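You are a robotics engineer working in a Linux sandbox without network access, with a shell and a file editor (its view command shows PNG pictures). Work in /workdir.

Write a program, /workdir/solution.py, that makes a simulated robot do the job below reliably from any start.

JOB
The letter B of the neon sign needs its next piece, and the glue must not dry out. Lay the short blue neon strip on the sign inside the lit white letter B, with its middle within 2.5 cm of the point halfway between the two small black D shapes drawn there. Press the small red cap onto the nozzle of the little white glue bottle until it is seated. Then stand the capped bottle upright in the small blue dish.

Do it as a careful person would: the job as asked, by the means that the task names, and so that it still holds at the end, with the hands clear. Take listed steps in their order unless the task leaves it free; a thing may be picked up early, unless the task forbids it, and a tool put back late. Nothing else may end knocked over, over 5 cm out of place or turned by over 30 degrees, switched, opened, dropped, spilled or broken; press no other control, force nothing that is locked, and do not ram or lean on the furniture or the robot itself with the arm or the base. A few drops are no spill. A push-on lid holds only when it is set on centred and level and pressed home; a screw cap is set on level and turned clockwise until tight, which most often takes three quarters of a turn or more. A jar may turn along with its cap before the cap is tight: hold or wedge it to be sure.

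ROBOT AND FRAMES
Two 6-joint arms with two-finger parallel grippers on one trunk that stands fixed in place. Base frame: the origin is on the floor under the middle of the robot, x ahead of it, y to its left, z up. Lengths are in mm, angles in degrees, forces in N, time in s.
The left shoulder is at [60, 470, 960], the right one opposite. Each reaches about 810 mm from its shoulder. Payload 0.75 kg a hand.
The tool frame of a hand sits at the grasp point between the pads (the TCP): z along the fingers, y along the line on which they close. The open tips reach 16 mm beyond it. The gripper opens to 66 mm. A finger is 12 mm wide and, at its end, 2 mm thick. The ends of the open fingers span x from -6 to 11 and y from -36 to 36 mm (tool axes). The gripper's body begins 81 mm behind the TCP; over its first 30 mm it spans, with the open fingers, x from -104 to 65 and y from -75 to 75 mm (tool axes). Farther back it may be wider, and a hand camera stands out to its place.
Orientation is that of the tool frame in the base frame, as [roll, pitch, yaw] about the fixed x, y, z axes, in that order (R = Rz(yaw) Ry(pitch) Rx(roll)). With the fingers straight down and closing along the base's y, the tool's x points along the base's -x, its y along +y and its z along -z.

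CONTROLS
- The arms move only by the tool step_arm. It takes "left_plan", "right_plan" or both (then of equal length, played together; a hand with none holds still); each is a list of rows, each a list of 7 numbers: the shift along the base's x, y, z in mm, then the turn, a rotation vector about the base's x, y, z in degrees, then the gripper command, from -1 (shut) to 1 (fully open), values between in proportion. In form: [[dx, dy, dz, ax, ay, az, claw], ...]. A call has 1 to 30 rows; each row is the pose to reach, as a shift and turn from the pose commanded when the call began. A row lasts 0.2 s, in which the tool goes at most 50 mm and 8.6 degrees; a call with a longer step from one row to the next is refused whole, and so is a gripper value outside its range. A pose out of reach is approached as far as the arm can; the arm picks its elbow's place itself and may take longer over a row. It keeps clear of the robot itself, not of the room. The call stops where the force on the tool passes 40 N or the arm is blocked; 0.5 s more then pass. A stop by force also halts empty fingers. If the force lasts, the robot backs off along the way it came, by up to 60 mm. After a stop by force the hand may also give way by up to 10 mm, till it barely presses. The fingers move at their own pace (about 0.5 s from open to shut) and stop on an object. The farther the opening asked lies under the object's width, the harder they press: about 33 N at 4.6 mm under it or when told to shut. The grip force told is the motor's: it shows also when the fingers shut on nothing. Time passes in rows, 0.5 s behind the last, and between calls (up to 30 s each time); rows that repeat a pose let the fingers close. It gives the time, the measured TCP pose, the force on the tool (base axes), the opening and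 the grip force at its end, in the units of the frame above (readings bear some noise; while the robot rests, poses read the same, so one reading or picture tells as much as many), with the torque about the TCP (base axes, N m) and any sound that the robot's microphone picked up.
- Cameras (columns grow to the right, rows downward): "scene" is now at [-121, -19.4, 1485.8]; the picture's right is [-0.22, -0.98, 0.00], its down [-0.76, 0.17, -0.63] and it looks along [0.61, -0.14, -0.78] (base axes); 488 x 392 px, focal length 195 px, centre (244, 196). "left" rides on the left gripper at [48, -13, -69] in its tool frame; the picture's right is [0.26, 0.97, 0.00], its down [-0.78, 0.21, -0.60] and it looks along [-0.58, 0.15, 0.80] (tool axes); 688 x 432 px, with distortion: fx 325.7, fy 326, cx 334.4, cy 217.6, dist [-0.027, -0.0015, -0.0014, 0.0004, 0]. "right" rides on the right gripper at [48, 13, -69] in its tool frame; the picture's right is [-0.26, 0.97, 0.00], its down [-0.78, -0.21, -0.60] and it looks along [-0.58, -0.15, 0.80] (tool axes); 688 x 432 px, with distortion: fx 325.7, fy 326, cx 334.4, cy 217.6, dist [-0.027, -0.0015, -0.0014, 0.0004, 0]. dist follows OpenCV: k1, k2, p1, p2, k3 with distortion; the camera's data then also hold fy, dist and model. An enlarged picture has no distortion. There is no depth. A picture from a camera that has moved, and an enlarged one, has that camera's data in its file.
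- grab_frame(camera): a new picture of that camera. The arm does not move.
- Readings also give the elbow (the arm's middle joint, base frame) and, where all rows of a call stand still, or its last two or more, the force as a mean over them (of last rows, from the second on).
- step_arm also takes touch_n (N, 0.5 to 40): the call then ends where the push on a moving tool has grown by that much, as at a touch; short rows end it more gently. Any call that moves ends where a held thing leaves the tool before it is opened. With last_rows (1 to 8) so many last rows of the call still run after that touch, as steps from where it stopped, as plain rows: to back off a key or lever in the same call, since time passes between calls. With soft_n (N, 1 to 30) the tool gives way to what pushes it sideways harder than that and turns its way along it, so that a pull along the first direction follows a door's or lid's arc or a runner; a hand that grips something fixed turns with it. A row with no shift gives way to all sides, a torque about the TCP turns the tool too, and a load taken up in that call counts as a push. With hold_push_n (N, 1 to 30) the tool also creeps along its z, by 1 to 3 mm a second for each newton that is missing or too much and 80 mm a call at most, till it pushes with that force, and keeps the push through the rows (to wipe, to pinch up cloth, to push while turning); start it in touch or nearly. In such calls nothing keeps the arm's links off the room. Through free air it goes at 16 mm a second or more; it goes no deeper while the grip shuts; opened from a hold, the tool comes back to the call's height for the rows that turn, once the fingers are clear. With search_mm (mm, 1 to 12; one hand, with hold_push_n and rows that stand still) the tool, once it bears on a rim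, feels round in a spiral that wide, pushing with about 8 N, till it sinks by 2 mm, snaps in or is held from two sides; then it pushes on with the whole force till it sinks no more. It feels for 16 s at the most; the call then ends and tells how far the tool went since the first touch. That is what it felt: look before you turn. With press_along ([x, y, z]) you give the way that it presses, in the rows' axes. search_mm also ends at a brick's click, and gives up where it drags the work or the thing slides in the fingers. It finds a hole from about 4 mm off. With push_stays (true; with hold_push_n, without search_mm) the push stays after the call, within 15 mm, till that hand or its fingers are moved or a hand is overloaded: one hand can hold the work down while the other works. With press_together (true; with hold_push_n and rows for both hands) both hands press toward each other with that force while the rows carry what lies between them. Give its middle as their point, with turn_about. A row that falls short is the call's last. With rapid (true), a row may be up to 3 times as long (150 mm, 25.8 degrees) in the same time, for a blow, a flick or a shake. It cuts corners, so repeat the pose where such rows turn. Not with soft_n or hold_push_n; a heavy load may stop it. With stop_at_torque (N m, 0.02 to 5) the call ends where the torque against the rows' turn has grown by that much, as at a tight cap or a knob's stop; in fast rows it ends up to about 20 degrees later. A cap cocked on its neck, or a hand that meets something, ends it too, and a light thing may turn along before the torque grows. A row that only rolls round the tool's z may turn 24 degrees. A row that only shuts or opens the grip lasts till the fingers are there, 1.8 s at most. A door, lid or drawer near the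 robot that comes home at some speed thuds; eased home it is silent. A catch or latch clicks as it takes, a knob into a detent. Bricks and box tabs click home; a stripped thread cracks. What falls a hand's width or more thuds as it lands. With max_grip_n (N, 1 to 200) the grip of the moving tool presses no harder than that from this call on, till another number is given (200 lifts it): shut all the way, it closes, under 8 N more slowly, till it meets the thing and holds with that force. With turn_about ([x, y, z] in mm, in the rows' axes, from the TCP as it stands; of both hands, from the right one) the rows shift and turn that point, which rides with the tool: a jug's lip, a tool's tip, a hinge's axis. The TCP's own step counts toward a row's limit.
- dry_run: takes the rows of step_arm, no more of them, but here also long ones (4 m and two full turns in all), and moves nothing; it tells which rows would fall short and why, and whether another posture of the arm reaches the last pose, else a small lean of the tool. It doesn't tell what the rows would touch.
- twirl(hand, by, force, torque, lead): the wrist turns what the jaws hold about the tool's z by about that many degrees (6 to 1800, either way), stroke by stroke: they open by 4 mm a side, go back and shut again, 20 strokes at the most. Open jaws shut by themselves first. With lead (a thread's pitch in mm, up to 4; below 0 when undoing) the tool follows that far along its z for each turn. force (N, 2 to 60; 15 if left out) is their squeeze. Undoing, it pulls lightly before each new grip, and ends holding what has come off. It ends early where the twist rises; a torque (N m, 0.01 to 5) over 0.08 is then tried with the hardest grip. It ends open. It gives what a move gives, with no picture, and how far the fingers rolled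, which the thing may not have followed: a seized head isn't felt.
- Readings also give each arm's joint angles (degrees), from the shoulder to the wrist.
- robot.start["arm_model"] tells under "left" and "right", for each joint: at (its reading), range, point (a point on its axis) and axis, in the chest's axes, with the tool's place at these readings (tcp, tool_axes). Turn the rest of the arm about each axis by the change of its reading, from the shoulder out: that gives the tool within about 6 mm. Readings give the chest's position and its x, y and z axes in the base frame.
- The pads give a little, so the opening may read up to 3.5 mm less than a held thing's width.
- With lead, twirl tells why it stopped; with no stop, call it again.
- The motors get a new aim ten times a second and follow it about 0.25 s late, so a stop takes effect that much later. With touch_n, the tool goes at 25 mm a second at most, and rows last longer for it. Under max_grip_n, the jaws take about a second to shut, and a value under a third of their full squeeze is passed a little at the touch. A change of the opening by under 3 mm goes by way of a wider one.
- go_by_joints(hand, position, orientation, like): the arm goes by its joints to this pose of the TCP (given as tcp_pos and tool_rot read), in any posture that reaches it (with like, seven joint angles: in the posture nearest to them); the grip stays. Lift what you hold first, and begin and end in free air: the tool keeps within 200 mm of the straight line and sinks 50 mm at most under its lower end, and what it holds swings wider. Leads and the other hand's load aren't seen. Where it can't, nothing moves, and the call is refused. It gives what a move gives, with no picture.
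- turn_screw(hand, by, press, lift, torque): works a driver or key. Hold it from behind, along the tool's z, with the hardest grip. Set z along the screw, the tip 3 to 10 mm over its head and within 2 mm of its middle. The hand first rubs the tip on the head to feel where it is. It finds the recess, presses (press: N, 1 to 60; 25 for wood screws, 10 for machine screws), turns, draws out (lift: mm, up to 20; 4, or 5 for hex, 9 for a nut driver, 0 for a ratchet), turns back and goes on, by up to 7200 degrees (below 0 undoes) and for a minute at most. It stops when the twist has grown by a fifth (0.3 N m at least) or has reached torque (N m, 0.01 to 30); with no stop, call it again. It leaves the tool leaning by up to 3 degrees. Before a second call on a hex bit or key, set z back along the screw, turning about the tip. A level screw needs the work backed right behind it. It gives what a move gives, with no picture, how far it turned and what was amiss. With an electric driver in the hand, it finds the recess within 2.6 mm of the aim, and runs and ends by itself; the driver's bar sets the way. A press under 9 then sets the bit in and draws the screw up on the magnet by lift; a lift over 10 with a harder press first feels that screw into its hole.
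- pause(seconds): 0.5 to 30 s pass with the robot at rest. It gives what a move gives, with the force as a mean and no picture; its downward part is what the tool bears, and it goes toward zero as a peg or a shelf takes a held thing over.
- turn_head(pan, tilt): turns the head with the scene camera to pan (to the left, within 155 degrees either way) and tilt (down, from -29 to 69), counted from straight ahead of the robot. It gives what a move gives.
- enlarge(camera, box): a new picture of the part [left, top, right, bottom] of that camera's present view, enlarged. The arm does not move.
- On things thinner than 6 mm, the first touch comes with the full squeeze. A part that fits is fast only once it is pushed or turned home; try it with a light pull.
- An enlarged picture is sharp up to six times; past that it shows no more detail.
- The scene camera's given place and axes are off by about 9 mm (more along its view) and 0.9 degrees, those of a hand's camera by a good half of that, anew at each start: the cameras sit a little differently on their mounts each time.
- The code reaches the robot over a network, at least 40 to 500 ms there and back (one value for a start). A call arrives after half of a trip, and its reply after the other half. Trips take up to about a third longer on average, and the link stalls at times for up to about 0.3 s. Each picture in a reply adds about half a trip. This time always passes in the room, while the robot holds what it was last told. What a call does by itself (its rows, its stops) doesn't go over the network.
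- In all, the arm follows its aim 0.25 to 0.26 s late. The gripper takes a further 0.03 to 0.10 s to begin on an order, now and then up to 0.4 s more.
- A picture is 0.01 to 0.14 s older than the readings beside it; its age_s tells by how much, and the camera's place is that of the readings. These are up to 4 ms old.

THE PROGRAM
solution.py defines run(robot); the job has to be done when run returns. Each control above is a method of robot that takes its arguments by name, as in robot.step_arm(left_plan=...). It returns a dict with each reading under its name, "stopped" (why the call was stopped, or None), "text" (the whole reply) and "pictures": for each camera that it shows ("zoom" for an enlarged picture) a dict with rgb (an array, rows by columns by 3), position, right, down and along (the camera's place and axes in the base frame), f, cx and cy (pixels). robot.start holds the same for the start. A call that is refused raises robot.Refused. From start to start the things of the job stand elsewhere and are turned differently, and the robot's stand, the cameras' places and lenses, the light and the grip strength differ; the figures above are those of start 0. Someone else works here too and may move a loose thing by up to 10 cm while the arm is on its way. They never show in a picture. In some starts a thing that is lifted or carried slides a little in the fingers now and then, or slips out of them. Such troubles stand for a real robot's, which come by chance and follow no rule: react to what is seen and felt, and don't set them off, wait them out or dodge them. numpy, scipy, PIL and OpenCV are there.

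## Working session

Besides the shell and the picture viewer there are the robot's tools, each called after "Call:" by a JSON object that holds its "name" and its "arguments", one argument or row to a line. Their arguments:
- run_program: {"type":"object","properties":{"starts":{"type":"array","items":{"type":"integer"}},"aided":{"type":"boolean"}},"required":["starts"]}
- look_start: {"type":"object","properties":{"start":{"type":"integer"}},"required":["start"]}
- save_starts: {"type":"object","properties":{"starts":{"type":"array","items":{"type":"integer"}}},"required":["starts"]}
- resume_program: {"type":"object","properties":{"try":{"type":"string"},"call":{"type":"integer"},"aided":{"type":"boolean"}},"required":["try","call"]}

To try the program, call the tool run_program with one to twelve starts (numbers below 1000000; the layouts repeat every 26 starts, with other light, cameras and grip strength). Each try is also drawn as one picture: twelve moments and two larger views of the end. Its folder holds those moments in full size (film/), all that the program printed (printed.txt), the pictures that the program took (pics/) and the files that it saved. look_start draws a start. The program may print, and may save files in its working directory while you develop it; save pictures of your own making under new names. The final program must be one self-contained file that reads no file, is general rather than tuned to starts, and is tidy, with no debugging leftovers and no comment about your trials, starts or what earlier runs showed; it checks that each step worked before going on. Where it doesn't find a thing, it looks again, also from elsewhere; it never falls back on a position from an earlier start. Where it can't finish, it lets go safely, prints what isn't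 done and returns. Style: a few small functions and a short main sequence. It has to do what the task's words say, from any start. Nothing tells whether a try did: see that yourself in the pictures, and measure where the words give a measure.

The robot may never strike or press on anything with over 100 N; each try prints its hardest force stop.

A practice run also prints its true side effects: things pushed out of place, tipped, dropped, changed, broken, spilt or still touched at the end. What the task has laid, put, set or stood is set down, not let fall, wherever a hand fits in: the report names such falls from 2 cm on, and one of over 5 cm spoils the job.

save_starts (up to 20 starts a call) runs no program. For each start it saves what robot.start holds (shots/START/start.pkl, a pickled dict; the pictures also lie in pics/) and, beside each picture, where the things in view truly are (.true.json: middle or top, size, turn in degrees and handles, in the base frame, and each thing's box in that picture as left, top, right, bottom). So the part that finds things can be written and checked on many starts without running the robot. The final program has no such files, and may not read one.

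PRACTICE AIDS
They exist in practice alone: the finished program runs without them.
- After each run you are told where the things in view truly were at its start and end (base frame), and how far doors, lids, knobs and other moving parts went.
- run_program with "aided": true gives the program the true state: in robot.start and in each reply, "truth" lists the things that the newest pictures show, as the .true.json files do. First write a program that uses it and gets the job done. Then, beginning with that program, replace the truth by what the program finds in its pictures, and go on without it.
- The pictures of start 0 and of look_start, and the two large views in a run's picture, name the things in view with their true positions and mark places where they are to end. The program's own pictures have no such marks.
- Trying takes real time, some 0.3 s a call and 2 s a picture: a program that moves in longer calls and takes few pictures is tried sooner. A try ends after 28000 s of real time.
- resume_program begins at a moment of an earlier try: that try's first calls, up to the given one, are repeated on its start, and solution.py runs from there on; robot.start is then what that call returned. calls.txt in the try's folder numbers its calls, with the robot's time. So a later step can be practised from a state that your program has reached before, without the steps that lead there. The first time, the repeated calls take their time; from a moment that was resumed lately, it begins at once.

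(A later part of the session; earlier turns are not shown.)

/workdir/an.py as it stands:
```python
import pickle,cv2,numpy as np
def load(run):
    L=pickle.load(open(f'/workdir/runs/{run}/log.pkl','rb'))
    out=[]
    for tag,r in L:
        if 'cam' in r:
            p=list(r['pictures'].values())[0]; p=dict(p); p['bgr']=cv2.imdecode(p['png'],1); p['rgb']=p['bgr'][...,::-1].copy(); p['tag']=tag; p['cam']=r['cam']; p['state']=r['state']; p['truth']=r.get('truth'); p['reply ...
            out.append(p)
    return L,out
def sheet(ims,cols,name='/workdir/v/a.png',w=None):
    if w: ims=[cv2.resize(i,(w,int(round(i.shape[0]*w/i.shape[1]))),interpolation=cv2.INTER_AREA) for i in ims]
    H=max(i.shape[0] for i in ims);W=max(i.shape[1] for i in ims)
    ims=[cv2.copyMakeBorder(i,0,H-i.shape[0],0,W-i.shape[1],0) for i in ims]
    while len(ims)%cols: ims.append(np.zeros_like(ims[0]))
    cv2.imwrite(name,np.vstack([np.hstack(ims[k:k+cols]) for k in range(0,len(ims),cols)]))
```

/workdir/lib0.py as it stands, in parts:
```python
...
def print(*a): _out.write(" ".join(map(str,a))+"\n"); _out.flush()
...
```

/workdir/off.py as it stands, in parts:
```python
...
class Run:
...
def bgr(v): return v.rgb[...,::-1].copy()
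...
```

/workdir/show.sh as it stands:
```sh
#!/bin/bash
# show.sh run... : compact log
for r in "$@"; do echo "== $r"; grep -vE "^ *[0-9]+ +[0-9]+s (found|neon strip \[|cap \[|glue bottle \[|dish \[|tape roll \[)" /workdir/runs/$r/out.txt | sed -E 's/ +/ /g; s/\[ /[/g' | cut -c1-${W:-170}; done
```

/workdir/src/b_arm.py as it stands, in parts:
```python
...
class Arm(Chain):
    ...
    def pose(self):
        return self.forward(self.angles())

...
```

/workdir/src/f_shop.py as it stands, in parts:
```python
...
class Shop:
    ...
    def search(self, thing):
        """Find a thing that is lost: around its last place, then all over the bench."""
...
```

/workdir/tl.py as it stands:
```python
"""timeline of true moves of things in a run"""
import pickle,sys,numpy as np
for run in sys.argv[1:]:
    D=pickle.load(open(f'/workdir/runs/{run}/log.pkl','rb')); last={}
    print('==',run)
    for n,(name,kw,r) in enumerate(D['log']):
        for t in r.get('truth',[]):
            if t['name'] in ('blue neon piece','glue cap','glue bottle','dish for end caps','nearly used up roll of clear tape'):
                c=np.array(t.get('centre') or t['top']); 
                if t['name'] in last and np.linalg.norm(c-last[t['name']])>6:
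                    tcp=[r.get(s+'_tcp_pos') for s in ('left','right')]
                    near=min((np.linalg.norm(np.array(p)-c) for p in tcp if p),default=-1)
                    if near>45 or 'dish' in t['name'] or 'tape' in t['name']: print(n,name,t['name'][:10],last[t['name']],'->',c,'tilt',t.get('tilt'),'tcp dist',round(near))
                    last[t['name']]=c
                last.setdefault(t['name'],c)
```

Call:
{"name": "run_program", "arguments": {
  "starts": [70,71,72,73,74],
  "aided": true
}}

```text
start 70: the program ran to its end; ended at 366 s after 201 calls; force stops 0; side effects: glue tipped; picture: runs/027_start70/film.png
truly, at the start (base frame, mm): blue neon piece middle [628.0, -70.0, 860.0], turned 0.0 degrees; neon sign middle [628.0, -476.0, 857.0], turned -90.0 degrees; glue bottle middle [470.0, 13.0, 890.0], turned -156.0 degrees; dish for end caps top [457.0, 148.0, 854.0], turned 91.0 degrees; glue cap middle [430.0, -110.0, 866.0], turned -90.0 degrees; silicone end cap middle [400.0, -443.0, 857.0], turned -120.0 degrees; nearly used up roll of clear tape middle [622.0, 28.0, 873.0], turned -90.0 degrees; short jack lead middle [629.0, 116.0, 852.0]; tube of solder wire middle [550.0, 320.0, 857.0], turned -4.0 degrees; yellow and black pliers middle [672.0, -221.0, 859.0], turned -67.0 degrees; iron cord middle [667.0, 90.0, 888.0]; power jack with screw terminals middle [662.0, 121.0, 856.0], turned 160.0 degrees
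truly, at the end (base frame, mm): blue neon piece middle [628.0, -70.0, 860.0], turned 0.0 degrees; neon sign middle [628.0, -476.0, 857.0], turned -90.0 degrees; glue bottle middle [520.0, 23.0, 866.0], turned -67.0 degrees; dish for end caps top [457.0, 148.0, 854.0], turned 91.0 degrees; grinding wheel middle [423.0, 495.0, 915.0], turned to 0.0 degrees (shut 0.0, open 360.0); silicone end cap middle [400.0, -443.0, 857.0], turned -120.0 degrees; glue cap middle [430.0, -107.0, 866.0], turned -73.0 degrees; neon flex end middle [410.0, -576.0, 865.0]; tube of solder wire middle [550.0, 320.0, 857.0], turned -4.0 degrees; cap of the black marker middle [588.0, 457.0, 986.0], turned -152.0 degrees; longer bendable neon piece middle [584.0, -432.0, 860.0], turned -96.0 degrees; segment middle [583.0, -444.0, 860.0], turned to 0.0 degrees (shut -60.0, open 60.0); white pen cup top [618.0, 438.0, 854.0], turned -90.0 degrees; segment middle [582.0, -454.0, 860.0], turned to 0.0 degrees (shut -60.0, open 60.0)
truly, parts that move: grinding wheel turns from 0 (shut) to 360 (open) degrees: 0 at the start, 0 to 0 on the way, 0 at the end; moving handle of the orange side pliers turns from 0 (shut) to 32 (open) degrees: 0 at the start, 0 to 0 on the way, 0 at the end; segment turns from -60 (shut) to 60 (open) degrees: 0 at the start, 0 to 0 on the way, 0 at the end; soldering station switch turns from -12 (shut) to 12 (open) degrees: 12 at the start, 12 to 12 on the way, 12 at the end; temperature dial turns from 0 (shut) to 270 (open) degrees: 180 at the start, 180 to 180 on the way, 180 at the end; moving handle of the yellow and black pliers turns from 0 (shut) to 32 (open) degrees: -0 at the start, -0 to -0 on the way, -0 at the end; segment turns from -60 (shut) to 60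 (open) degrees: 0 at the start, 0 to 0 on the way, 0 at the end; segment turns from -60 (shut) to 60 (open) degrees: 0 at the start, 0 to 0 on the way, 0 at the end
Not done: cap bottle: the glue bottle cannot be found
Not done: stand bottle: the glue bottle cannot be found

start 71: the program ran to its end; ended at 354 s after 173 calls; force stops 0; side effects: none; picture: runs/027_start71/film.png
truly, at the start (base frame, mm): blue neon piece middle [628.0, -70.0, 860.0], turned 0.0 degrees; neon sign middle [628.0, -476.0, 857.0], turned -90.0 degrees; glue bottle middle [439.0, 9.0, 890.0], turned -35.0 degrees; dish for end caps top [455.0, 106.0, 854.0], turned 88.0 degrees; glue cap middle [430.0, -110.0, 866.0], turned -90.0 degrees; nearly used up roll of clear tape middle [622.0, 28.0, 873.0], turned -90.0 degrees; short jack lead middle [629.0, 116.0, 852.0]; tube of solder wire middle [550.0, 320.0, 857.0], turned -4.0 degrees; iron cord middle [667.0, 90.0, 888.0]
truly, at the end (base frame, mm): blue neon piece middle [628.0, -70.0, 860.0], turned 0.0 degrees; neon sign middle [628.0, -476.0, 857.0], turned -90.0 degrees; glue bottle middle [452.0, 108.0, 894.0], turned 6.0 degrees; dish for end caps top [455.0, 106.0, 854.0], turned 88.0 degrees; silicone end cap middle [400.0, -443.0, 857.0], turned -120.0 degrees; grinding wheel middle [423.0, 495.0, 915.0], turned to 0.0 degrees (shut 0.0, open 360.0); glue cap middle [452.0, 108.0, 921.0], turned -41.0 degrees; neon flex end middle [410.0, -576.0, 865.0]; cap of the black marker middle [588.0, 457.0, 986.0], turned -152.0 degrees; tube of solder wire middle [550.0, 320.0, 857.0], turned -4.0 degrees; cap of the white paint marker middle [597.0, 476.0, 1006.0], turned -155.0 degrees
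truly, parts that move: grinding wheel turns from 0 (shut) to 360 (open) degrees: 0 at the start, 0 to 0 on the way, 0 at the end; moving handle of the orange side pliers turns from 0 (shut) to 32 (open) degrees: 0 at the start, 0 to 0 on the way, 0 at the end; segment turns from -60 (shut) to 60 (open) degrees: 0 at the start, 0 to 0 on the way, 0 at the end; segment turns from -60 (shut) to 60 (open) degrees: 0 at the start, 0 to 0 on the way, 0 at the end; segment turns from -60 (shut) to 60 (open) degrees: 0 at the start, 0 to 0 on the way, 0 at the end; soldering station switch turns from -12 (shut) to 12 (open) degrees: 12 at the start, 12 to 12 on the way, 12 at the end; temperature dial turns from 0 (shut) to 270 (open) degrees: 180 at the start, 180 to 180 on the way, 180 at the end; moving handle of the yellow and black pliers turns from 0 (shut) to 32 (open) degrees: -0 at the start, -0 to -0 on the way, -0 at the end

start 72: the program ran to its end; ended at 354 s after 185 calls; force stops 0; side effects: none; picture: runs/027_start72/film.png
truly, at the start (base frame, mm): blue neon piece middle [628.0, -120.0, 860.0], turned 0.0 degrees; neon sign middle [628.0, -526.0, 857.0], turned -90.0 degrees; glue bottle middle [434.0, 58.0, 890.0], turned 5.0 degrees; dish for end caps top [518.0, 26.0, 854.0], turned 76.0 degrees; glue cap middle [430.0, -160.0, 866.0], turned -90.0 degrees; tube of solder wire middle [550.0, 270.0, 857.0], turned -4.0 degrees; silicone end cap middle [400.0, -493.0, 857.0], turned -120.0 degrees; nearly used up roll of clear tape middle [622.0, -22.0, 873.0], turned -90.0 degrees; short jack lead middle [629.0, 66.0, 852.0]; grinding wheel middle [423.0, 445.0, 915.0], turned to 0.0 degrees (shut 0.0, open 360.0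); yellow and black pliers middle [672.0, -271.0, 859.0], turned -67.0 degrees; iron cord middle [667.0, 40.0, 888.0]; power jack with screw terminals middle [662.0, 71.0, 856.0], turned 160.0 degrees
truly, at the end (base frame, mm): blue neon piece middle [628.0, -120.0, 860.0], turned 0.0 degrees; neon sign middle [628.0, -526.0, 857.0], turned -90.0 degrees; glue bottle middle [515.0, 27.0, 894.0], turned 10.0 degrees; dish for end caps top [518.0, 26.0, 854.0], turned 76.0 degrees; grinding wheel middle [423.0, 445.0, 915.0], turned to 0.0 degrees (shut 0.0, open 360.0); silicone end cap middle [400.0, -493.0, 857.0], turned -120.0 degrees; cap of the black marker middle [588.0, 407.0, 986.0], turned -152.0 degrees; tube of solder wire middle [550.0, 270.0, 857.0], turned -4.0 degrees; neon flex end middle [411.0, -626.0, 865.0]; white pen cup top [618.0, 388.0, 854.0], turned -90.0 degrees; glue cap middle [515.0, 27.0, 921.0], turned -69.0 degrees
truly, parts that move: grinding wheel turns from 0 (shut) to 360 (open) degrees: 0 at the start, 0 to 0 on the way, 0 at the end; moving handle of the orange side pliers turns from 0 (shut) to 32 (open) degrees: 0 at the start, 0 to 0 on the way, 0 at the end; soldering station switch turns from -12 (shut) to 12 (open) degrees: 12 at the start, 12 to 12 on the way, 12 at the end; moving handle of the yellow and black pliers turns from 0 (shut) to 32 (open) degrees: -0 at the start, -0 to -0 on the way, -0 at the end; segment turns from -60 (shut) to 60 (open) degrees: 0 at the start, 0 to 0 on the way, 0 at the end; moving handle of the black side pliers turns from 0 (shut) to 32 (open) degrees: 0 at the start, 0 to 0 on the way, 0 at the end; temperature dial turns from 0 (shut) to 270 (open) degrees: 180 at the start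, 180 to 180 on the way, 180 at the end

start 73: the program ran to its end; ended at 354 s after 169 calls; force stops 0; side effects: none; picture: runs/027_start73/film.png
truly, at the start (base frame, mm): blue neon piece middle [528.0, 80.0, 860.0], turned 0.0 degrees; neon sign middle [528.0, -326.0, 857.0], turned -90.0 degrees; glue bottle middle [370.0, 130.0, 890.0], turned -90.0 degrees; dish for end caps top [389.0, 224.0, 854.0], turned 43.0 degrees; glue cap middle [330.0, 40.0, 866.0], turned -90.0 degrees; tube of solder wire middle [450.0, 470.0, 857.0], turned -4.0 degrees; iron cord middle [567.0, 240.0, 888.0]; short jack lead middle [529.0, 266.0, 852.0]; cap of the black marker middle [488.0, 607.0, 986.0], turned -152.0 degrees; power jack with screw terminals middle [562.0, 271.0, 856.0], turned 160.0 degrees; moving handle of the orange side pliers middle [593.0, 342.0, 855.0], turned to 0.0 degrees (shut 0.0, open 32.0); cap of the white paint marker middle [497.0, 626.0, 1006.0], turned -155.0 degrees; orange side pliers middle [605.0, 322.0, 855.0], turned 11.0 degrees; black marker middle [498.0, 589.0, 925.0], turned -152.0 degrees; nearly used up roll of clear tape middle [522.0, 178.0, 873.0], turned -90.0 degrees; white paint marker middle [510.0, 598.0, 935.0], turned -155.0 degrees
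truly, at the end (base frame, mm): blue neon piece middle [528.0, 80.0, 860.0], turned 0.0 degrees; neon sign middle [528.0, -326.0, 857.0], turned -90.0 degrees; glue bottle middle [389.0, 222.0, 894.0], turned -79.0 degrees; dish for end caps top [389.0, 224.0, 854.0], turned 43.0 degrees; silicone end cap middle [300.0, -293.0, 857.0], turned -120.0 degrees; glue cap middle [389.0, 222.0, 921.0], turned -67.0 degrees; neon flex end middle [310.0, -426.0, 865.0]; segment middle [481.0, -315.0, 860.0], turned to 0.0 degrees (shut -60.0, open 60.0); segment middle [482.0, -304.0, 860.0], turned to 0.0 degrees (shut -60.0, open 60.0); segment middle [483.0, -294.0, 860.0], turned to 0.0 degrees (shut -60.0, open 60.0); longer bendable neon piece middle [484.0, -282.0, 860.0], turned -96.0 degrees; short jack lead middle [529.0, 266.0, 852.0]; nearly used up roll of clear tape middle [522.0, 178.0, 873.0], turned -90.0 degrees; grinding wheel middle [323.0, 645.0, 915.0], turned to 0.0 degrees (shut 0.0, open 360.0); iron cord middle [567.0, 240.0, 888.0]; power jack with screw terminals middle [562.0, 271.0, 856.0], turned 160.0 degrees
truly, parts that move: moving handle of the orange side pliers turns from 0 (shut) to 32 (open) degrees: 0 at the start, 0 to 0 on the way, 0 at the end; moving handle of the yellow and black pliers turns from 0 (shut) to 32 (open) degrees: -0 at the start, -0 to -0 on the way, -0 at the end; grinding wheel turns from 0 (shut) to 360 (open) degrees: 0 at the start, 0 to 0 on the way, 0 at the end; soldering station switch turns from -12 (shut) to 12 (open) degrees: 12 at the start, 12 to 12 on the way, 12 at the end; moving handle of the black side pliers turns from 0 (shut) to 32 (open) degrees: 0 at the start, 0 to 0 on the way, 0 at the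 end; segment turns from -60 (shut) to 60 (open) degrees: 0 at the start, 0 to 0 on the way, 0 at the end; segment turns from -60 (shut) to 60 (open) degrees: 0 at the start, 0 to 0 on the way, 0 at the end; segment turns from -60 (shut) to 60 (open) degrees: 0 at the start, 0 to 0 on the way, 0 at the end

start 74: the program ran to its end; ended at 321 s after 168 calls; force stops 0; side effects: none; picture: runs/027_start74/film.png
truly, at the start (base frame, mm): blue neon piece middle [628.0, -120.0, 860.0], turned 0.0 degrees; neon sign middle [628.0, -526.0, 857.0], turned -90.0 degrees; glue bottle middle [470.0, -70.0, 890.0], turned -90.0 degrees; dish for end caps top [445.0, 17.0, 854.0], turned -164.0 degrees; glue cap middle [430.0, -160.0, 866.0], turned -90.0 degrees; nearly used up roll of clear tape middle [622.0, -22.0, 873.0], turned -90.0 degrees; tube of solder wire middle [550.0, 270.0, 857.0], turned -4.0 degrees; short jack lead middle [629.0, 66.0, 852.0]; iron cord middle [667.0, 40.0, 888.0]; silicone end cap middle [400.0, -493.0, 857.0], turned -120.0 degrees; power jack with screw terminals middle [662.0, 71.0, 856.0], turned 160.0 degrees; grinding wheel middle [423.0, 445.0, 915.0], turned to 0.0 degrees (shut 0.0, open 360.0); yellow and black pliers middle [672.0, -271.0, 859.0], turned -67.0 degrees
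truly, at the end (base frame, mm): blue neon piece middle [628.0, -120.0, 860.0], turned 0.0 degrees; neon sign middle [628.0, -526.0, 857.0], turned -90.0 degrees; glue bottle middle [442.0, 16.0, 894.0], turned -110.0 degrees; dish for end caps top [445.0, 17.0, 854.0], turned -164.0 degrees; grinding wheel middle [423.0, 445.0, 915.0], turned to 0.0 degrees (shut 0.0, open 360.0); silicone end cap middle [400.0, -493.0, 857.0], turned -120.0 degrees; cap of the black marker middle [588.0, 407.0, 986.0], turned -152.0 degrees; tube of solder wire middle [550.0, 270.0, 857.0], turned -4.0 degrees; glue cap middle [442.0, 16.0, 921.0], turned -104.0 degrees; cap of the green capped pen middle [639.0, 423.0, 1000.0], turned -169.0 degrees; white pen cup top [618.0, 388.0, 854.0], turned -90.0 degrees; neon flex end middle [410.0, -626.0, 865.0]
truly, parts that move: grinding wheel turns from 0 (shut) to 360 (open) degrees: 0 at the start, 0 to 0 on the way, 0 at the end; moving handle of the orange side pliers turns from 0 (shut) to 32 (open) degrees: 0 at the start, 0 to 0 on the way, 0 at the end; moving handle of the yellow and black pliers turns from 0 (shut) to 32 (open) degrees: -0 at the start, -0 to -0 on the way, -0 at the end; segment turns from -60 (shut) to 60 (open) degrees: 0 at the start, 0 to 0 on the way, 0 at the end; segment turns from -60 (shut) to 60 (open) degrees: 0 at the start, 0 to 0 on the way, 0 at the end; segment turns from -60 (shut) to 60 (open) degrees: 0 at the start, 0 to 0 on the way, 0 at the end; segment turns from -60 (shut) to 60 (open) degrees: 0 at the start, 0 to 0 on the way, 0 at the end; moving handle of the black side pliers turns from 0 (shut) to 32 (open) degrees: 0 at the start, 0 to 0 on the way, 0 at the end
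```

```bash
cd /workdir && for r in runs/027_start*; do ./show.sh $(basename $r) | sed -n '1p;/INJECT/,/RESULT/p' | grep -vE " press | confirm |FORCE" | uniq | cut -c1-150 | head -32; done
```

```text
== 027_start70
== 027_start71
INJECT tip [0.13 -0.4 0.91]
 STOPPED 110 stopped in row 3 (left hand): the held thing left the tool; the commanded pose is now the measured one
110 231s SETBACK the glue bottle slipped out of the fingers
123 258s measure glue bottle left [412.13 43.89 849.59] shift [0.48 0.13 -0.48 0. 0. 3.37] [0.75 0.8 ] vs true [3.1 -6.1 -0.4] tilt 0/0
123 258s move glue bottle left cost 1.04 pitch 9.0 9.0 slack 58.6 76.05 [48. 41. 62. 7. 72. -54.] [43. 36. 69. -1. 66. 3.]
129 273s measure dish left [458.9 100.02 851.4 ] shift [0.24 0.44 0.01 0. 0. -0.12] [0.79 0.88] vs true [3.9 -6. 1.4] tilt None/0
133 283s measure glue bottle left [412.23 44.03 849.93] shift [0.09 0.14 0.34 0. 0. 2.93] [0.74 0.79] vs true [3.2 -6. -0.1] tilt 0/0
133 283s move glue bottle left cost 1.06 pitch 9.0 9.0 slack 59.7 76.17 [48. 41. 63. 7. 71. -50.] [43. 36. 69. -1. 65. 3.]
141 299s down [-1.6 0.75 -1.67]
142 302s gripped [-1.69 1.15 -2.08 -0.13 0.24 0.1 ] 29.9 15.4
151 311s in hand glue bottle [1.45 -1.36 -2.85 0.43 -1.33 0.19] [0.48 0.49 0.49 0.46 0.32 0.17] vs true [6.4 -6.7 -0.5] tilt 3/2 vs true [6.9 -8.4 -3.
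159 323s set [0.16 0.47 -1.7 -0.37 -0.25 -0.05]
161 327s bottle miss [0.27 -0.29 0.31]
166 337s measure glue bottle left [456.3 101.41 853.67] shift [-2.91 1.24 2.05 0. 0. 1.92] [0.71 0.65] vs true [4.3 -6.6 -0.3] tilt 0/0
171 349s measure dish left [459.26 99.7 850.16] shift [0.36 -0.23 -1.15 0. 0. 0.29] [0.38 0.46] vs true [4.3 -6.3 0.2] tilt None/0
171 349s bottle miss [1.59 3.03 3.51]
RESULT strip [65. 83. 3.] tilt 0 cap [0. 0. 27.] bottle [-3. 2. 40.]
== 027_start72
INJECT tip [0.01 -0.45 0.89]
118 234s SETBACK the glue bottle slipped out of the fingers
130 257s measure glue bottle left [437.87 76.41 850.35] shift [-0.27 0.66 0.04 0. 0. 1.05] [0.73 0.72] vs true [1.9 2.4 0.4] tilt 0/0
130 257s move glue bottle left cost 0.88 pitch 30.0 30.0 slack 150.5 59.06 [46. 26. 94. 2. 31. -4.] [45. 43. 62. -3. 45. 6.]
136 270s measure dish left [520.34 29. 852.19] shift [0.06 0.18 0.11 0. 0. 0.13] [0.87 0.82] vs true [2.3 3. 2.2] tilt None/0
141 281s measure glue bottle left [437.91 76.45 850.01] shift [0.04 0.04 -0.34 0. 0. 4.03] [0.71 0.73] vs true [1.9 2.4 0. ] tilt 0/0
141 281s move glue bottle left cost 0.88 pitch 30.0 30.0 slack 150.54 59.13 [47. 26. 94. -3. 31. 5.] [44. 43. 62. -3. 45. 6.]
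149 294s down [0.29 -2.96 -1. ]
154 301s down [-2.91 1.45 -5.13]
158 308s down [-0.12 -0.24 -1.73]
159 310s gripped [0.48 -0.24 -1.63 -0.41 0.13 0.1 ] 29.7 16.3
166 317s in hand glue bottle [2.15 -1.53 -0.19 0.41 1.41 -0.34] [0.28 0.35 0.33 0.17 -0.22 -0.56] vs true [2.2 3.1 -0.3] tilt 0/0 vs true [5.4 1.3 -0.
172 325s set [-1.48 -0.09 1.08 0.57 0.19 0.25]
174 329s bottle miss [-0.15 1.59 3.05]
179 339s measure glue bottle left [517.98 29.31 854.31] shift [-1.02 0.47 -0.45 0. 0. 2.8 ] [0.57 0.42] vs true [3. 2.3 0.3] tilt 0/0
184 349s measure dish left [519.76 28.85 850.51] shift [-0.82 0.24 -1.2 0. 0. -0. ] [0.38 0.47] vs true [1.8 2.9 0.5] tilt None/0
184 349s bottle miss [0.02 1.84 3.8 ]
RESULT strip [65. 83. 3.] tilt 0 cap [0. 0. 27.] bottle [-3. 1. 40.]
== 027_start73
INJECT tip [0.42 -0.18 0.89]
112 237s SETBACK the glue bottle slipped out of the fingers
125 265s measure glue bottle left [355.15 129.77 848.7 ] shift [-0.16 0.37 0.2 0. 0. 2.59] [0.6 0.66] vs true [1.2 -5.2 -1.3] tilt 0/0
125 265s move glue bottle left cost 0.01 pitch 0.0 0.0 slack 136.94 169.25 [49. 25. 90. 0. 65. -3.] [37. 19. 99. 0. 62. -3.]
130 279s measure dish left [390.81 218.97 849.59] shift [0. 0.13 -0.23 0. 0. 0.35] [0.86 0.85] vs true [1.8 -5. -0.4] tilt None/0
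134 291s measure glue bottle left [355.24 129.55 848.66] shift [0.09 -0.22 -0.04 0. 0. 1.34] [0.6 0.67] vs true [1.2 -5.4 -1.3] tilt 0/0
134 291s move glue bottle left cost 0.0 pitch 0.0 0.0 slack 136.73 169.39 [49. 25. 90. 0. 65. -2.] [37. 19. 99. 0. 62. -3.]
141 304s down [-0.04 -1.85 -2.21]
142 306s gripped [-0.04 -1.85 -2.21 -0.06 -0.2 -0.2 ] 29.8 16.6
149 313s in hand glue bottle [0. 0. 0. 0. 0. 0.] [0.66 0.65 0.63 0.61 0.34 0.26] vs true [3.5 -5.2 -2.2] tilt 1/1 vs true [3.5 -5.2 -2.2] tilt 1/1
154 321s set [1.26 -1.8 0.46 -0.28 -0. 0.13]
156 324s bottle miss [-0.38 -2.29 2.44]
161 335s measure glue bottle left [392.11 216.94 852.02] shift [-0.22 -0.24 -0.11 0. 0. 4.16] [0.7 0.68] vs true [3.1 -5.1 -2. ] tilt 0/0
167 350s measure dish left [391.16 219. 849.05] shift [0.08 -0.14 -0.64 0. 0. -0.36] [0.49 0.44] vs true [2.2 -5. -0.9] tilt None/0
167 350s bottle miss [-0.66 -2.17 2.97]
RESULT strip [65. 83. 3.] tilt 0 cap [0. 0. 27.] bottle [0. -2. 40.]
== 027_start74
INJECT tip [0.31 -0.33 0.89]
109 216s SETBACK the glue bottle slipped out of the fingers
122 241s measure glue bottle right [443.11 -55.15 849.95] shift [-0.44 0.39 -0.61 0. 0. 6.19] [0.7 0.81] vs true [-5.9 0.9 -0.1] tilt 0/0
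122 241s move glue bottle right cost 0.94 pitch 24.0 24.0 slack 104.34 58.55 [44. 33. 79. 14. 47. -33.] [53. 42. 62. -1. 52. 3.]
128 254s measure dish right [438.17 18. 851.42] shift [0.13 0.26 -0.24 0. 0. 0.28] [0.89 0.65] vs true [-6.8 1. 1.4] tilt None/0
132 264s measure glue bottle right [443.11 -55.04 850.34] shift [-0. 0.11 0.39 0. 0. 4.67] [0.68 0.8 ] vs true [-5.9 1. 0.3] tilt 0/0
132 264s move glue bottle right cost 1.05 pitch 24.0 24.0 slack 101.12 58.33 [43. 33. 78. 16. 49. -40.] [53. 42. 62. -1. 52. 3.]
139 275s down [0.26 0.13 -4.7 ]
140 277s gripped [-0.58 0.65 -5.61 -0.02 -0.16 0.66] 29.7 15.9
147 283s in hand glue bottle [1.49 1.76 -1.31 -0.1 -0. -0.03] [0.64 0.71 0.71 0.71 -0.28 -0.43] vs true [-5.6 0.7 0.6] tilt 1/1 vs true [-4.1 2.5 -0.7
153 292s set [-0.76 0.26 -0.28 0.36 0.34 -0.13]
155 296s bottle miss [-0.76 0.68 1.72]
160 305s measure glue bottle right [434.78 16.69 854.51] shift [-2.39 -2.02 1.4 0. 0. 2.23] [0.62 0.75] vs true [-7.2 0.7 0.5] tilt 0/0
166 316s measure dish right [438.24 17.94 850.86] shift [0.14 -0.33 -0.53 0. 0. -0.29] [0.38 0.44] vs true [-6.8 0.9 0.9] tilt None/0
166 316s bottle miss [-3.66 -0.25 3.66]
RESULT strip [65. 83. 3.] tilt 0 cap [0. 0. 27.] bottle [-3. -1. 40.]
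```

```bash
cd /workdir && W=220 ./show.sh 027_start70 | uniq | head -50; python3 tl.py 027_start70
```

```text
== 027_start70
 [0.02 -1. 0. -162.62]
 [0. 0. 1. 854. ]
 [0. 0. 0. 1. ]]
 43 75s move cap right cost 0.85 pitch 30.0 30.0 slack 187.51 59.7 [44. 22. 104. -4. 24. 6.] [49. 40. 62. -0. 48. 0.]
 47 109s measure glue bottle right [471.54 8.67 851.23] shift [-3.83 -0.81 3.88 0. 0. 0.94] [0.55 0.68] vs true [1.5 -4.3 1.2] tilt 0/0
 52 120s measure cap right [430.96 -113.74 849.37] shift [-0.15 0.21 0.9 0. 0. -0.2 ] [0.87 0.89] vs true [1. -3.7 -0.3] tilt 0/0
 52 120s move cap right cost 0.83 pitch 30.0 30.0 slack 187.28 61.79 [45. 22. 104. -4. 24. 6.] [49. 39. 63. 1. 48. -1.]
 55 125s confirm cap shift [-0.02 -0.03 -0.12] 0.86 0.99 vs true [0.9 -3.8 -0.4] tilt 0/0
 59 131s down [1.64 -0.11 1.81]
 60 133s gripped [2.39 -0.79 1.89 0.58 -0.21 0.05] 19.7 19.0
 68 143s confirm glue bottle shift [-0.08 0.01 -0.29] 0.6 1.0 vs true [1.5 -4.3 0.9] tilt 0/0
 69 143s in hand cap [1.51 2.08 -0.97 -1.09 1.75 0.38] [0.69 0.76 0.78] vs true [1.4 -5.3 -0.8] tilt 1/0 vs true [3.4 -2.9 -1.8] tilt 1/2
 76 152s press [1.82 1.54 2.44 0.41 -0.93 0.34] [11.8, 11.1, 10.5] 
 77 153s press [-0.46 1.38 1.47 0.22 -0.28 0.2 ] [6.0, 6.9, 9.1] 
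 78 154s press [-1.74 -1.11 1.14 -0.36 0.27 0.12] [5.6, 6.5, 11.8] 
 79 156s press [-2.66 -2.47 -1.03 -0.56 0.72 -0.4 ] [11.8, 12.4, 18.6] 
 81 158s SETBACK the cap missed the nozzle
 82 158s in hand cap [2.32 2.23 6.36 -0.3 2.41 0.99] [0.44 0.57 0.51] vs true [3.3 -2.4 -10.3] tilt 9/1 vs true [6.3 -0.1 -4. ] tilt 9/4
103 185s move cap right cost 0.83 pitch 30.0 30.0 slack 182.41 61.9 [45. 22. 103. -4. 26. 6.] [49. 39. 63. 1. 48. -1.]
108 195s measure glue bottle right [505.16 11.96 850.79] shift [33.71 3.27 -0.15 0. 0. -16.32] [0.12 -0.87] vs true [-14.8 -11. 24.8] tilt 90/0
200 360s TROUBLE the glue bottle cannot be found
RESULT strip [65. 83. 3.] tilt 0 cap [-90. -130. 0.] bottle [63. -125. 12.]
== 027_start70
85 step_arm glue bottl [466.  11. 946.] -> [530.  27. 871.] tilt 99 tcp dist 136
86 step_arm glue bottl [530.  27. 871.] -> [520.  23. 866.] tilt 90 tcp dist 168
```

View /workdir/runs/027_start70/film.png

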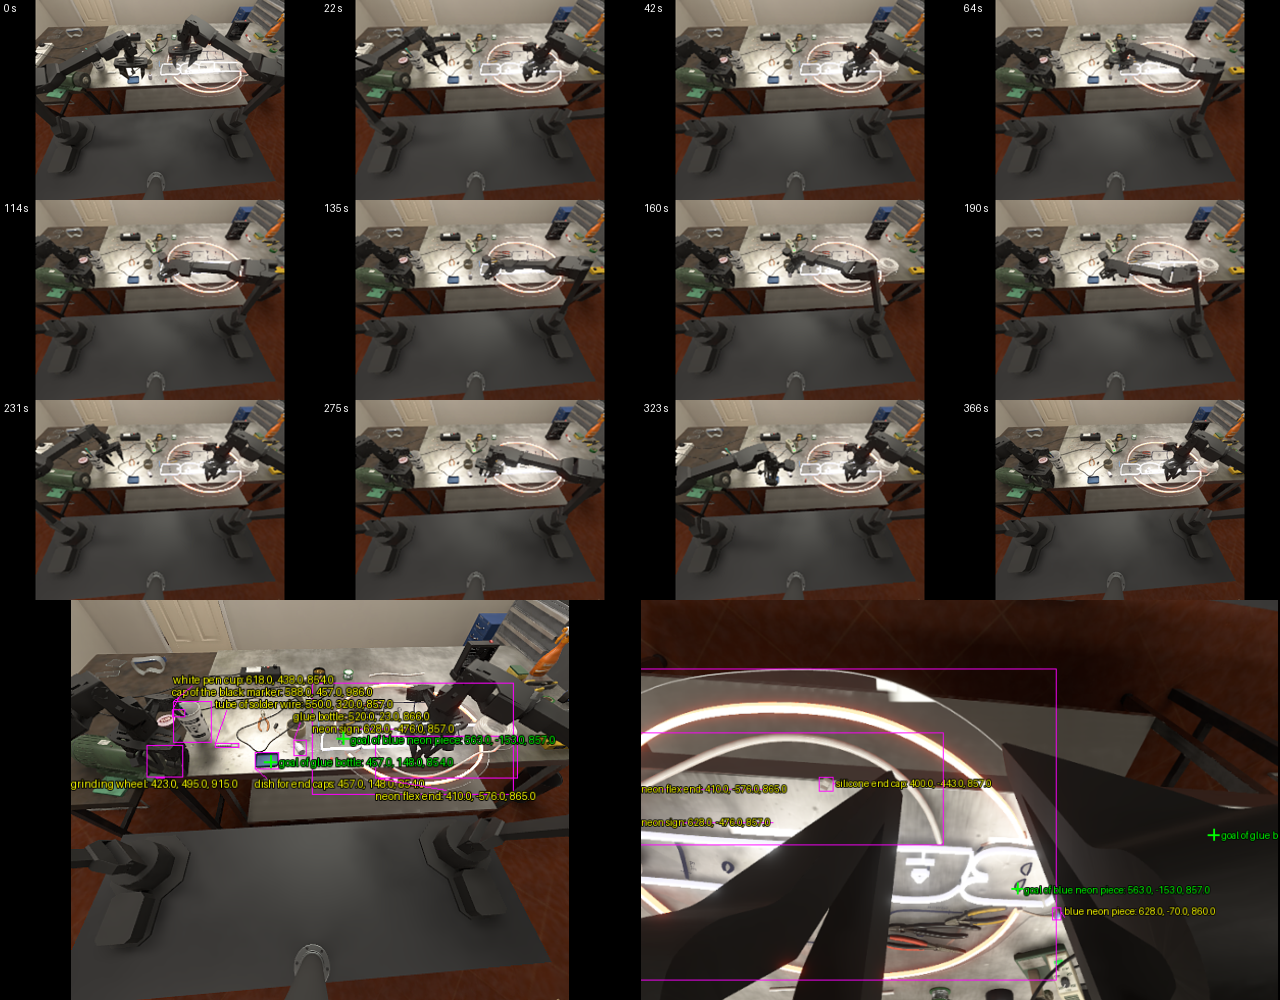

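```bash
cd /workdir && cat > pstat.py <<'E'
import re,glob,sys
for f in sorted(sum((glob.glob(f'runs/{p}_start*/out.txt') for p in sys.argv[1:]),[])):
    out=[]; 
    for l in open(f):
        m=re.search(r' press \[(.*?)\] \[(.*?)\] ?(.*)',l)
        if m:
            g=[float(x) for x in m[1].split()]; F=[float(x) for x in m[2].split(',')]
            out.append(f'({g[0]:.0f},{g[1]:.0f},{g[2]:.1f};{F[2]:.0f}{"S" if "snap" in m[3] else ""})')
        elif 'cap miss' in l: out.append('|'+re.sub(r' +',' ',l.split('cap miss')[1].strip())+'|')
        elif 'SOUND' in l and 'snap' in l: out.append('SNAP')
        elif 'missed the nozzle' in l: out.append('MISSED')
    if out: print(f.split('/')[1][:3]+f.split('/')[1][9:],' '.join(out))
E
python3 pstat.py 019 020 021 022 025 026 027
```

```text
01911 (1,-1,2.9;13) (1,-1,2.2;10) (0,0,1.3;12) (-0,0,0.9;14) SNAP |[-1.28 1.1 -0.53] snap|
01912 (1,0,4.1;4) (-0,-1,3.5;4) (-0,-2,3.6;7) (-0,-2,3.2;16) |[-1.86 -1.97 4.63]| (1,1,4.3;9) (-1,-1,0.3;4) SNAP (-2,-2,-0.4;4S)
01913 (1,-1,3.2;10) (-0,0,2.4;10) (-1,2,1.3;10) SNAP (-2,3,-2.8;16S) |[-0.48 0.68 -0.96] snap|
01914 (1,-1,3.2;10) (1,0,1.4;7) SNAP (-0,1,-2.2;8S) |[ 0.96 -0.96 -0.71] snap|
01916 (1,2,3.5;14) SNAP (-2,-2,-0.4;4S) |[-2.44 -0.98 -0.96] snap|
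0198 (2,-1,3.6;12) (1,0,3.0;11) (0,1,2.4;15) SNAP (-4,4,-1.8;8S) |[-0.32 1.37 -0.52] snap|
02017 (-0,-1,2.6;8) (-2,0,-0.9;4) SNAP (-2,0,-2.5;7S) |[-2.01 0.28 -1.11] snap| SNAP
02019 (1,1,4.2;10) (0,0,3.3;9) (-1,-1,2.5;10) (-2,-2,1.5;13) |[-2.17 -2.49 5.37]| (1,1,3.4;10) (-0,-1,0.5;5) SNAP (-2,-1,-1.7;13S)
02023 (2,1,3.1;12) (0,-0,2.5;8) (-2,-1,1.8;10) SNAP (-3,-3,-3.7;10S) |[-0.9 -0.35 -1.04] snap|
02024 (1,-1,3.0;11) (1,-1,2.6;10) (-1,1,2.3;11) (-1,1,1.9;15) |[-1.98 1.8 4.48]| (-1,-0,1.6;4) (-2,1,1.7;-1) (-2,1,1.9;-3) (-2,2,2.4;-5) (-1,0,1.6;-1) (-1,0,1.4;0) (-0,0,1.0;5) (-0,-0,-0.5;8) (-0,1,-1.3;4) (-0,1,-2.6;6) SNAP (-1,1,-4.0;7S)
02025 (1,-1,1.7;8) SNAP (-0,-0,-1.2;4S) |[-0.38 0.74 -0.56] snap|
02031 (1,-2,3.5;12) (1,-1,2.9;11) SNAP (-0,1,-1.8;8S) |[-0.19 0.01 -0.8 ] snap|
02037 (1,-1,2.5;15) (0,-1,2.0;13) (-0,-1,1.5;18) (-1,0,0.6;17) |[-2.42 0.21 5.19]| (0,1,1.9;7) (-1,2,1.5;5) SNAP (-1,2,-2.8;5S)
02044 (1,1,3.4;10) SNAP (-1,-0,-1.2;9S) |[-1.18 1.01 -0.89] snap|
02046 (1,1,4.2;11) (-1,-0,1.1;6) SNAP (-1,-2,-1.6;13S) |[-1.26 -2.59 -0.68] snap|
02048 (0,0,0.7;9) (-0,-1,-0.9;7) SNAP (-1,-1,-2.0;8S) |[ 0.17 -0.63 -0.84] snap|
02156 (0,1,3.4;8) (-1,-2,0.6;6) SNAP (-1,-1,-1.0;9S) |[-0.59 -0.25 -0.5 ] snap|
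02157 (0,0,-1.2;4) (-1,0,-1.8;6) (-1,1,-2.1;7) (-1,0,-2.6;15) |[-2.25 0.32 5.01]| (1,1,2.0;6) (1,0,1.2;10) (-1,0,-2.0;7) SNAP (-0,1,-3.3;12S)
02252 (0,-1,3.2;8) (1,0,2.7;10) (-1,1,1.6;10) (-1,2,0.9;15) SNAP |[-0.23 0.17 -0.81] snap|
02258 (1,0,1.9;7) (0,0,1.7;8) (-0,2,1.8;8) (-0,2,1.7;14) |[-2.51 3.13 4.8 ]| (-0,-1,2.8;6) (-1,1,1.4;2) (-2,1,1.1;8) (-2,2,-0.7;8) SNAP (-2,2,-1.6;8S)
02259 (-1,1,2.1;6) (-1,1,1.7;9) (-1,-0,1.4;10) (-1,-2,1.0;14) |[-3.14 -2.47 4.75]| (1,1,1.5;9) SNAP (1,0,-2.0;11S)
02260 (1,-0,1.8;5) (0,1,-0.3;7) (-0,1,-0.9;12) (-0,1,-1.3;10) |[-1.41 0.6 5.47]| (-0,1,2.1;4) SNAP (-0,1,-2.9;2S)
02261 (0,-0,2.9;4) (0,-1,2.5;4) (-0,-2,1.6;8) (0,-3,-0.8;9) SNAP SNAP |[-0.12 -2.47 0.11] snappopsnap|
02262 (1,-0,2.4;9) (-1,1,-0.6;6) SNAP (-1,1,-2.0;9S) |[-1.07 0.53 -0.57] snap|
02263 (1,0,4.7;7) (1,0,4.5;8) (-0,-1,4.8;12) (-0,-1,4.6;16) |[-2.17 -0.43 4.16]| (1,2,2.2;5) (1,2,2.1;3) (0,2,1.8;4) (-1,1,1.8;5) (-2,2,1.3;3) (-1,1,-2.2;7) SNAP
02555 (2,1,5.3;6) (1,-1,4.9;10) (1,-2,5.0;14) (0,-2,4.2;17) |[-2.8 -2.26 4.75]| (-2,-1,1.5;6) (-2,-0,1.0;9) SNAP (-2,1,-3.7;4S)
02664 (1,0,2.9;8) (0,-0,2.4;9) (0,-1,2.0;12) SNAP (-1,-3,-2.5;13S) |[ 1.13 1.84 -0.54] snap|
02665 (1,-0,3.0;8) (1,1,1.0;6) (0,1,0.5;11) (-1,1,-0.0;17) |[-1.83 2.24 4.61]| (1,-0,1.7;10) (2,1,-0.2;7) SNAP (0,2,-2.9;8S)
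02666 (1,-0,0.3;7) (0,-1,-0.3;7) (0,-0,-0.9;14) (0,0,-1.1;13) |[-1.99 2.47 5.25]| (1,-1,0.8;12) (2,1,-1.3;9) SNAP (-0,-0,-4.1;17S)
02667 (-0,1,3.0;8) (-0,1,2.2;13) (-1,0,1.5;14) (-2,-2,-0.1;13) |[-2.4 -2.5 4.73]| (-1,1,1.9;7) SNAP (-2,1,-3.2;12S)
02668 (1,0,2.4;7) (1,0,1.9;7) (0,-1,1.8;8) (0,-2,2.0;15) |[-2.49 -2.18 4.7 ]| (-1,1,-0.6;4) (-1,0,-2.2;8) SNAP (-1,-0,-3.8;17S)
02669 (1,0,0.1;8) (1,0,-1.8;8) SNAP (-1,2,-4.3;9S) |[-0.55 0.56 -0.57] snap|
02770 (2,2,2.4;10) (-0,1,1.5;9) (-2,-1,1.1;12) (-3,-2,-1.0;19) |ed the nozzle|
02771 (1,1,2.5;10) SNAP (-1,-2,-0.2;7S) |[-0.68 -0.64 -0.11] snap|
02772 (1,1,3.9;10) SNAP (0,-2,-0.6;7S) |[-0.43 -0.04 -0.78] snap|
02773 (-0,-0,0.8;7) (-1,0,-2.0;8) (-1,1,-2.2;6) (-1,1,-2.4;9) SNAP |[-0.9 0.29 -0.93] snap|
02774 (2,2,0.6;9) (-0,-1,-0.8;4) SNAP (-1,-1,-3.4;9S) |[-0.86 -0.43 -0.37] snap|
```

```bash
cd /workdir && cat > /tmp/t1.py <<'E'
import sys; sys.path.insert(0,'/workdir')
from off import *
R=Run('027_start70'); a=R.arms['right']
for n in range(69,88):
    name,kw,r=R.log[n]
    if 'right_tcp_pos' not in r: continue
    a.reply=r; T={t['name']:t for t in r.get('truth',[])}; c=T.get('glue cap',{}); b=T.get('glue bottle',{})
    print(n,a.pose()[:3,3], r['right_ft_force'], r['right_width'], c.get('centre'),c.get('tilt'),b.get('centre'),b.get('tilt'))
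V=[v for v in R.views if 66<v.n<120]
print([v.n for v in V])
cv2.imwrite('v/a.png',np.vstack([np.hstack([cv2.resize(bgr(v),(516,324)) for v in V[i:i+3]]) for i in (0,3,6)]))
E
python3 /tmp/t1.py; grep -E "s glue bottle \[" runs/027_start70/out.txt | head -20
```

```text
70 [468.08   5.59 960.63] [18.8, 20.4, 1.9] 19.7 [468.0, 13.0, 957.0] 2 [470.0, 13.0, 890.0] 0
71 [468.61   3.23 955.35] [19.4, 20.9, 0.8] 19.7 [468.0, 10.0, 952.0] 2 [470.0, 13.0, 890.0] 0
72 [466.71   4.88 949.19] [13.5, 14.2, 2.4] 19.7 [466.0, 12.0, 946.0] 2 [470.0, 13.0, 890.0] 0
73 [468.05   3.74 944.37] [3.5, 4.1, 6.4] 19.7 [468.0, 11.0, 941.0] 2 [470.0, 13.0, 890.0] 0
74 [468.03   4.34 934.71] [3.7, 4.0, 6.5] 19.7 [468.0, 11.0, 931.0] 2 [470.0, 13.0, 890.0] 0
75 [467.73   3.99 928.13] [3.6, 3.1, 6.1] 19.7 [468.0, 11.0, 925.0] 2 [469.0, 13.0, 890.0] 1
76 [469.48   5.8  924.66] [11.8, 11.1, 10.5] 19.7 [469.0, 13.0, 922.0] 3 [470.0, 13.0, 890.0] 1
77 [467.2    5.64 923.69] [6.0, 6.9, 9.1] 19.7 [467.0, 12.0, 921.0] 6 [469.0, 13.0, 890.0] 2
78 [465.93   3.15 923.36] [5.6, 6.5, 11.8] 19.7 [465.0, 10.0, 922.0] 7 [468.0, 12.0, 890.0] 3
79 [465.     1.8  921.19] [11.8, 12.4, 18.6] 19.7 [464.0, 8.0, 922.0] 8 [467.0, 11.0, 891.0] 4
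80 [463.65   0.69 916.02] [2.7, 2.4, 16.6] 18.2 [464.0, 8.0, 922.0] 9 [466.0, 11.0, 891.0] 4
81 [463.59   1.21 916.29] [0.5, 0.1, 3.7] 18.2 [464.0, 8.0, 922.0] 9 [466.0, 11.0, 891.0] 4
83 [463.34   1.54 946.16] [-0.9, -1.8, -9.7] 18.2 [463.0, 9.0, 952.0] 9 [466.0, 12.0, 920.0] 5
84 [463.93   0.96 972.52] [-1.1, -1.4, -9.6] 18.2 [464.0, 8.0, 978.0] 9 [466.0, 11.0, 946.0] 4
85 [461.43 -19.01 977.76] [18.5, 19.0, 0.9] 18.2 [462.0, -12.0, 983.0] 10 [530.0, 27.0, 871.0] 99
86 [446.97 -69.03 984.54] [14.7, 15.7, 2.5] 18.2 [447.0, -62.0, 990.0] 12 [520.0, 23.0, 866.0] 90
87 [ 427.35 -111.63  984.68] [12.8, 13.9, 1.8] 18.2 [428.0, -105.0, 991.0] 13 [520.0, 23.0, 866.0] 90
[68, 69, 82, 106, 108, 110, 112, 114, 116, 119]
 43   75s glue bottle [476.25   9.5 ] [475.37   9.49 847.35] 1.0 0.42 6
116  211s glue bottle [489.9   4.7] [494.37   6.66 868.09] 0.0 0.02 4
```

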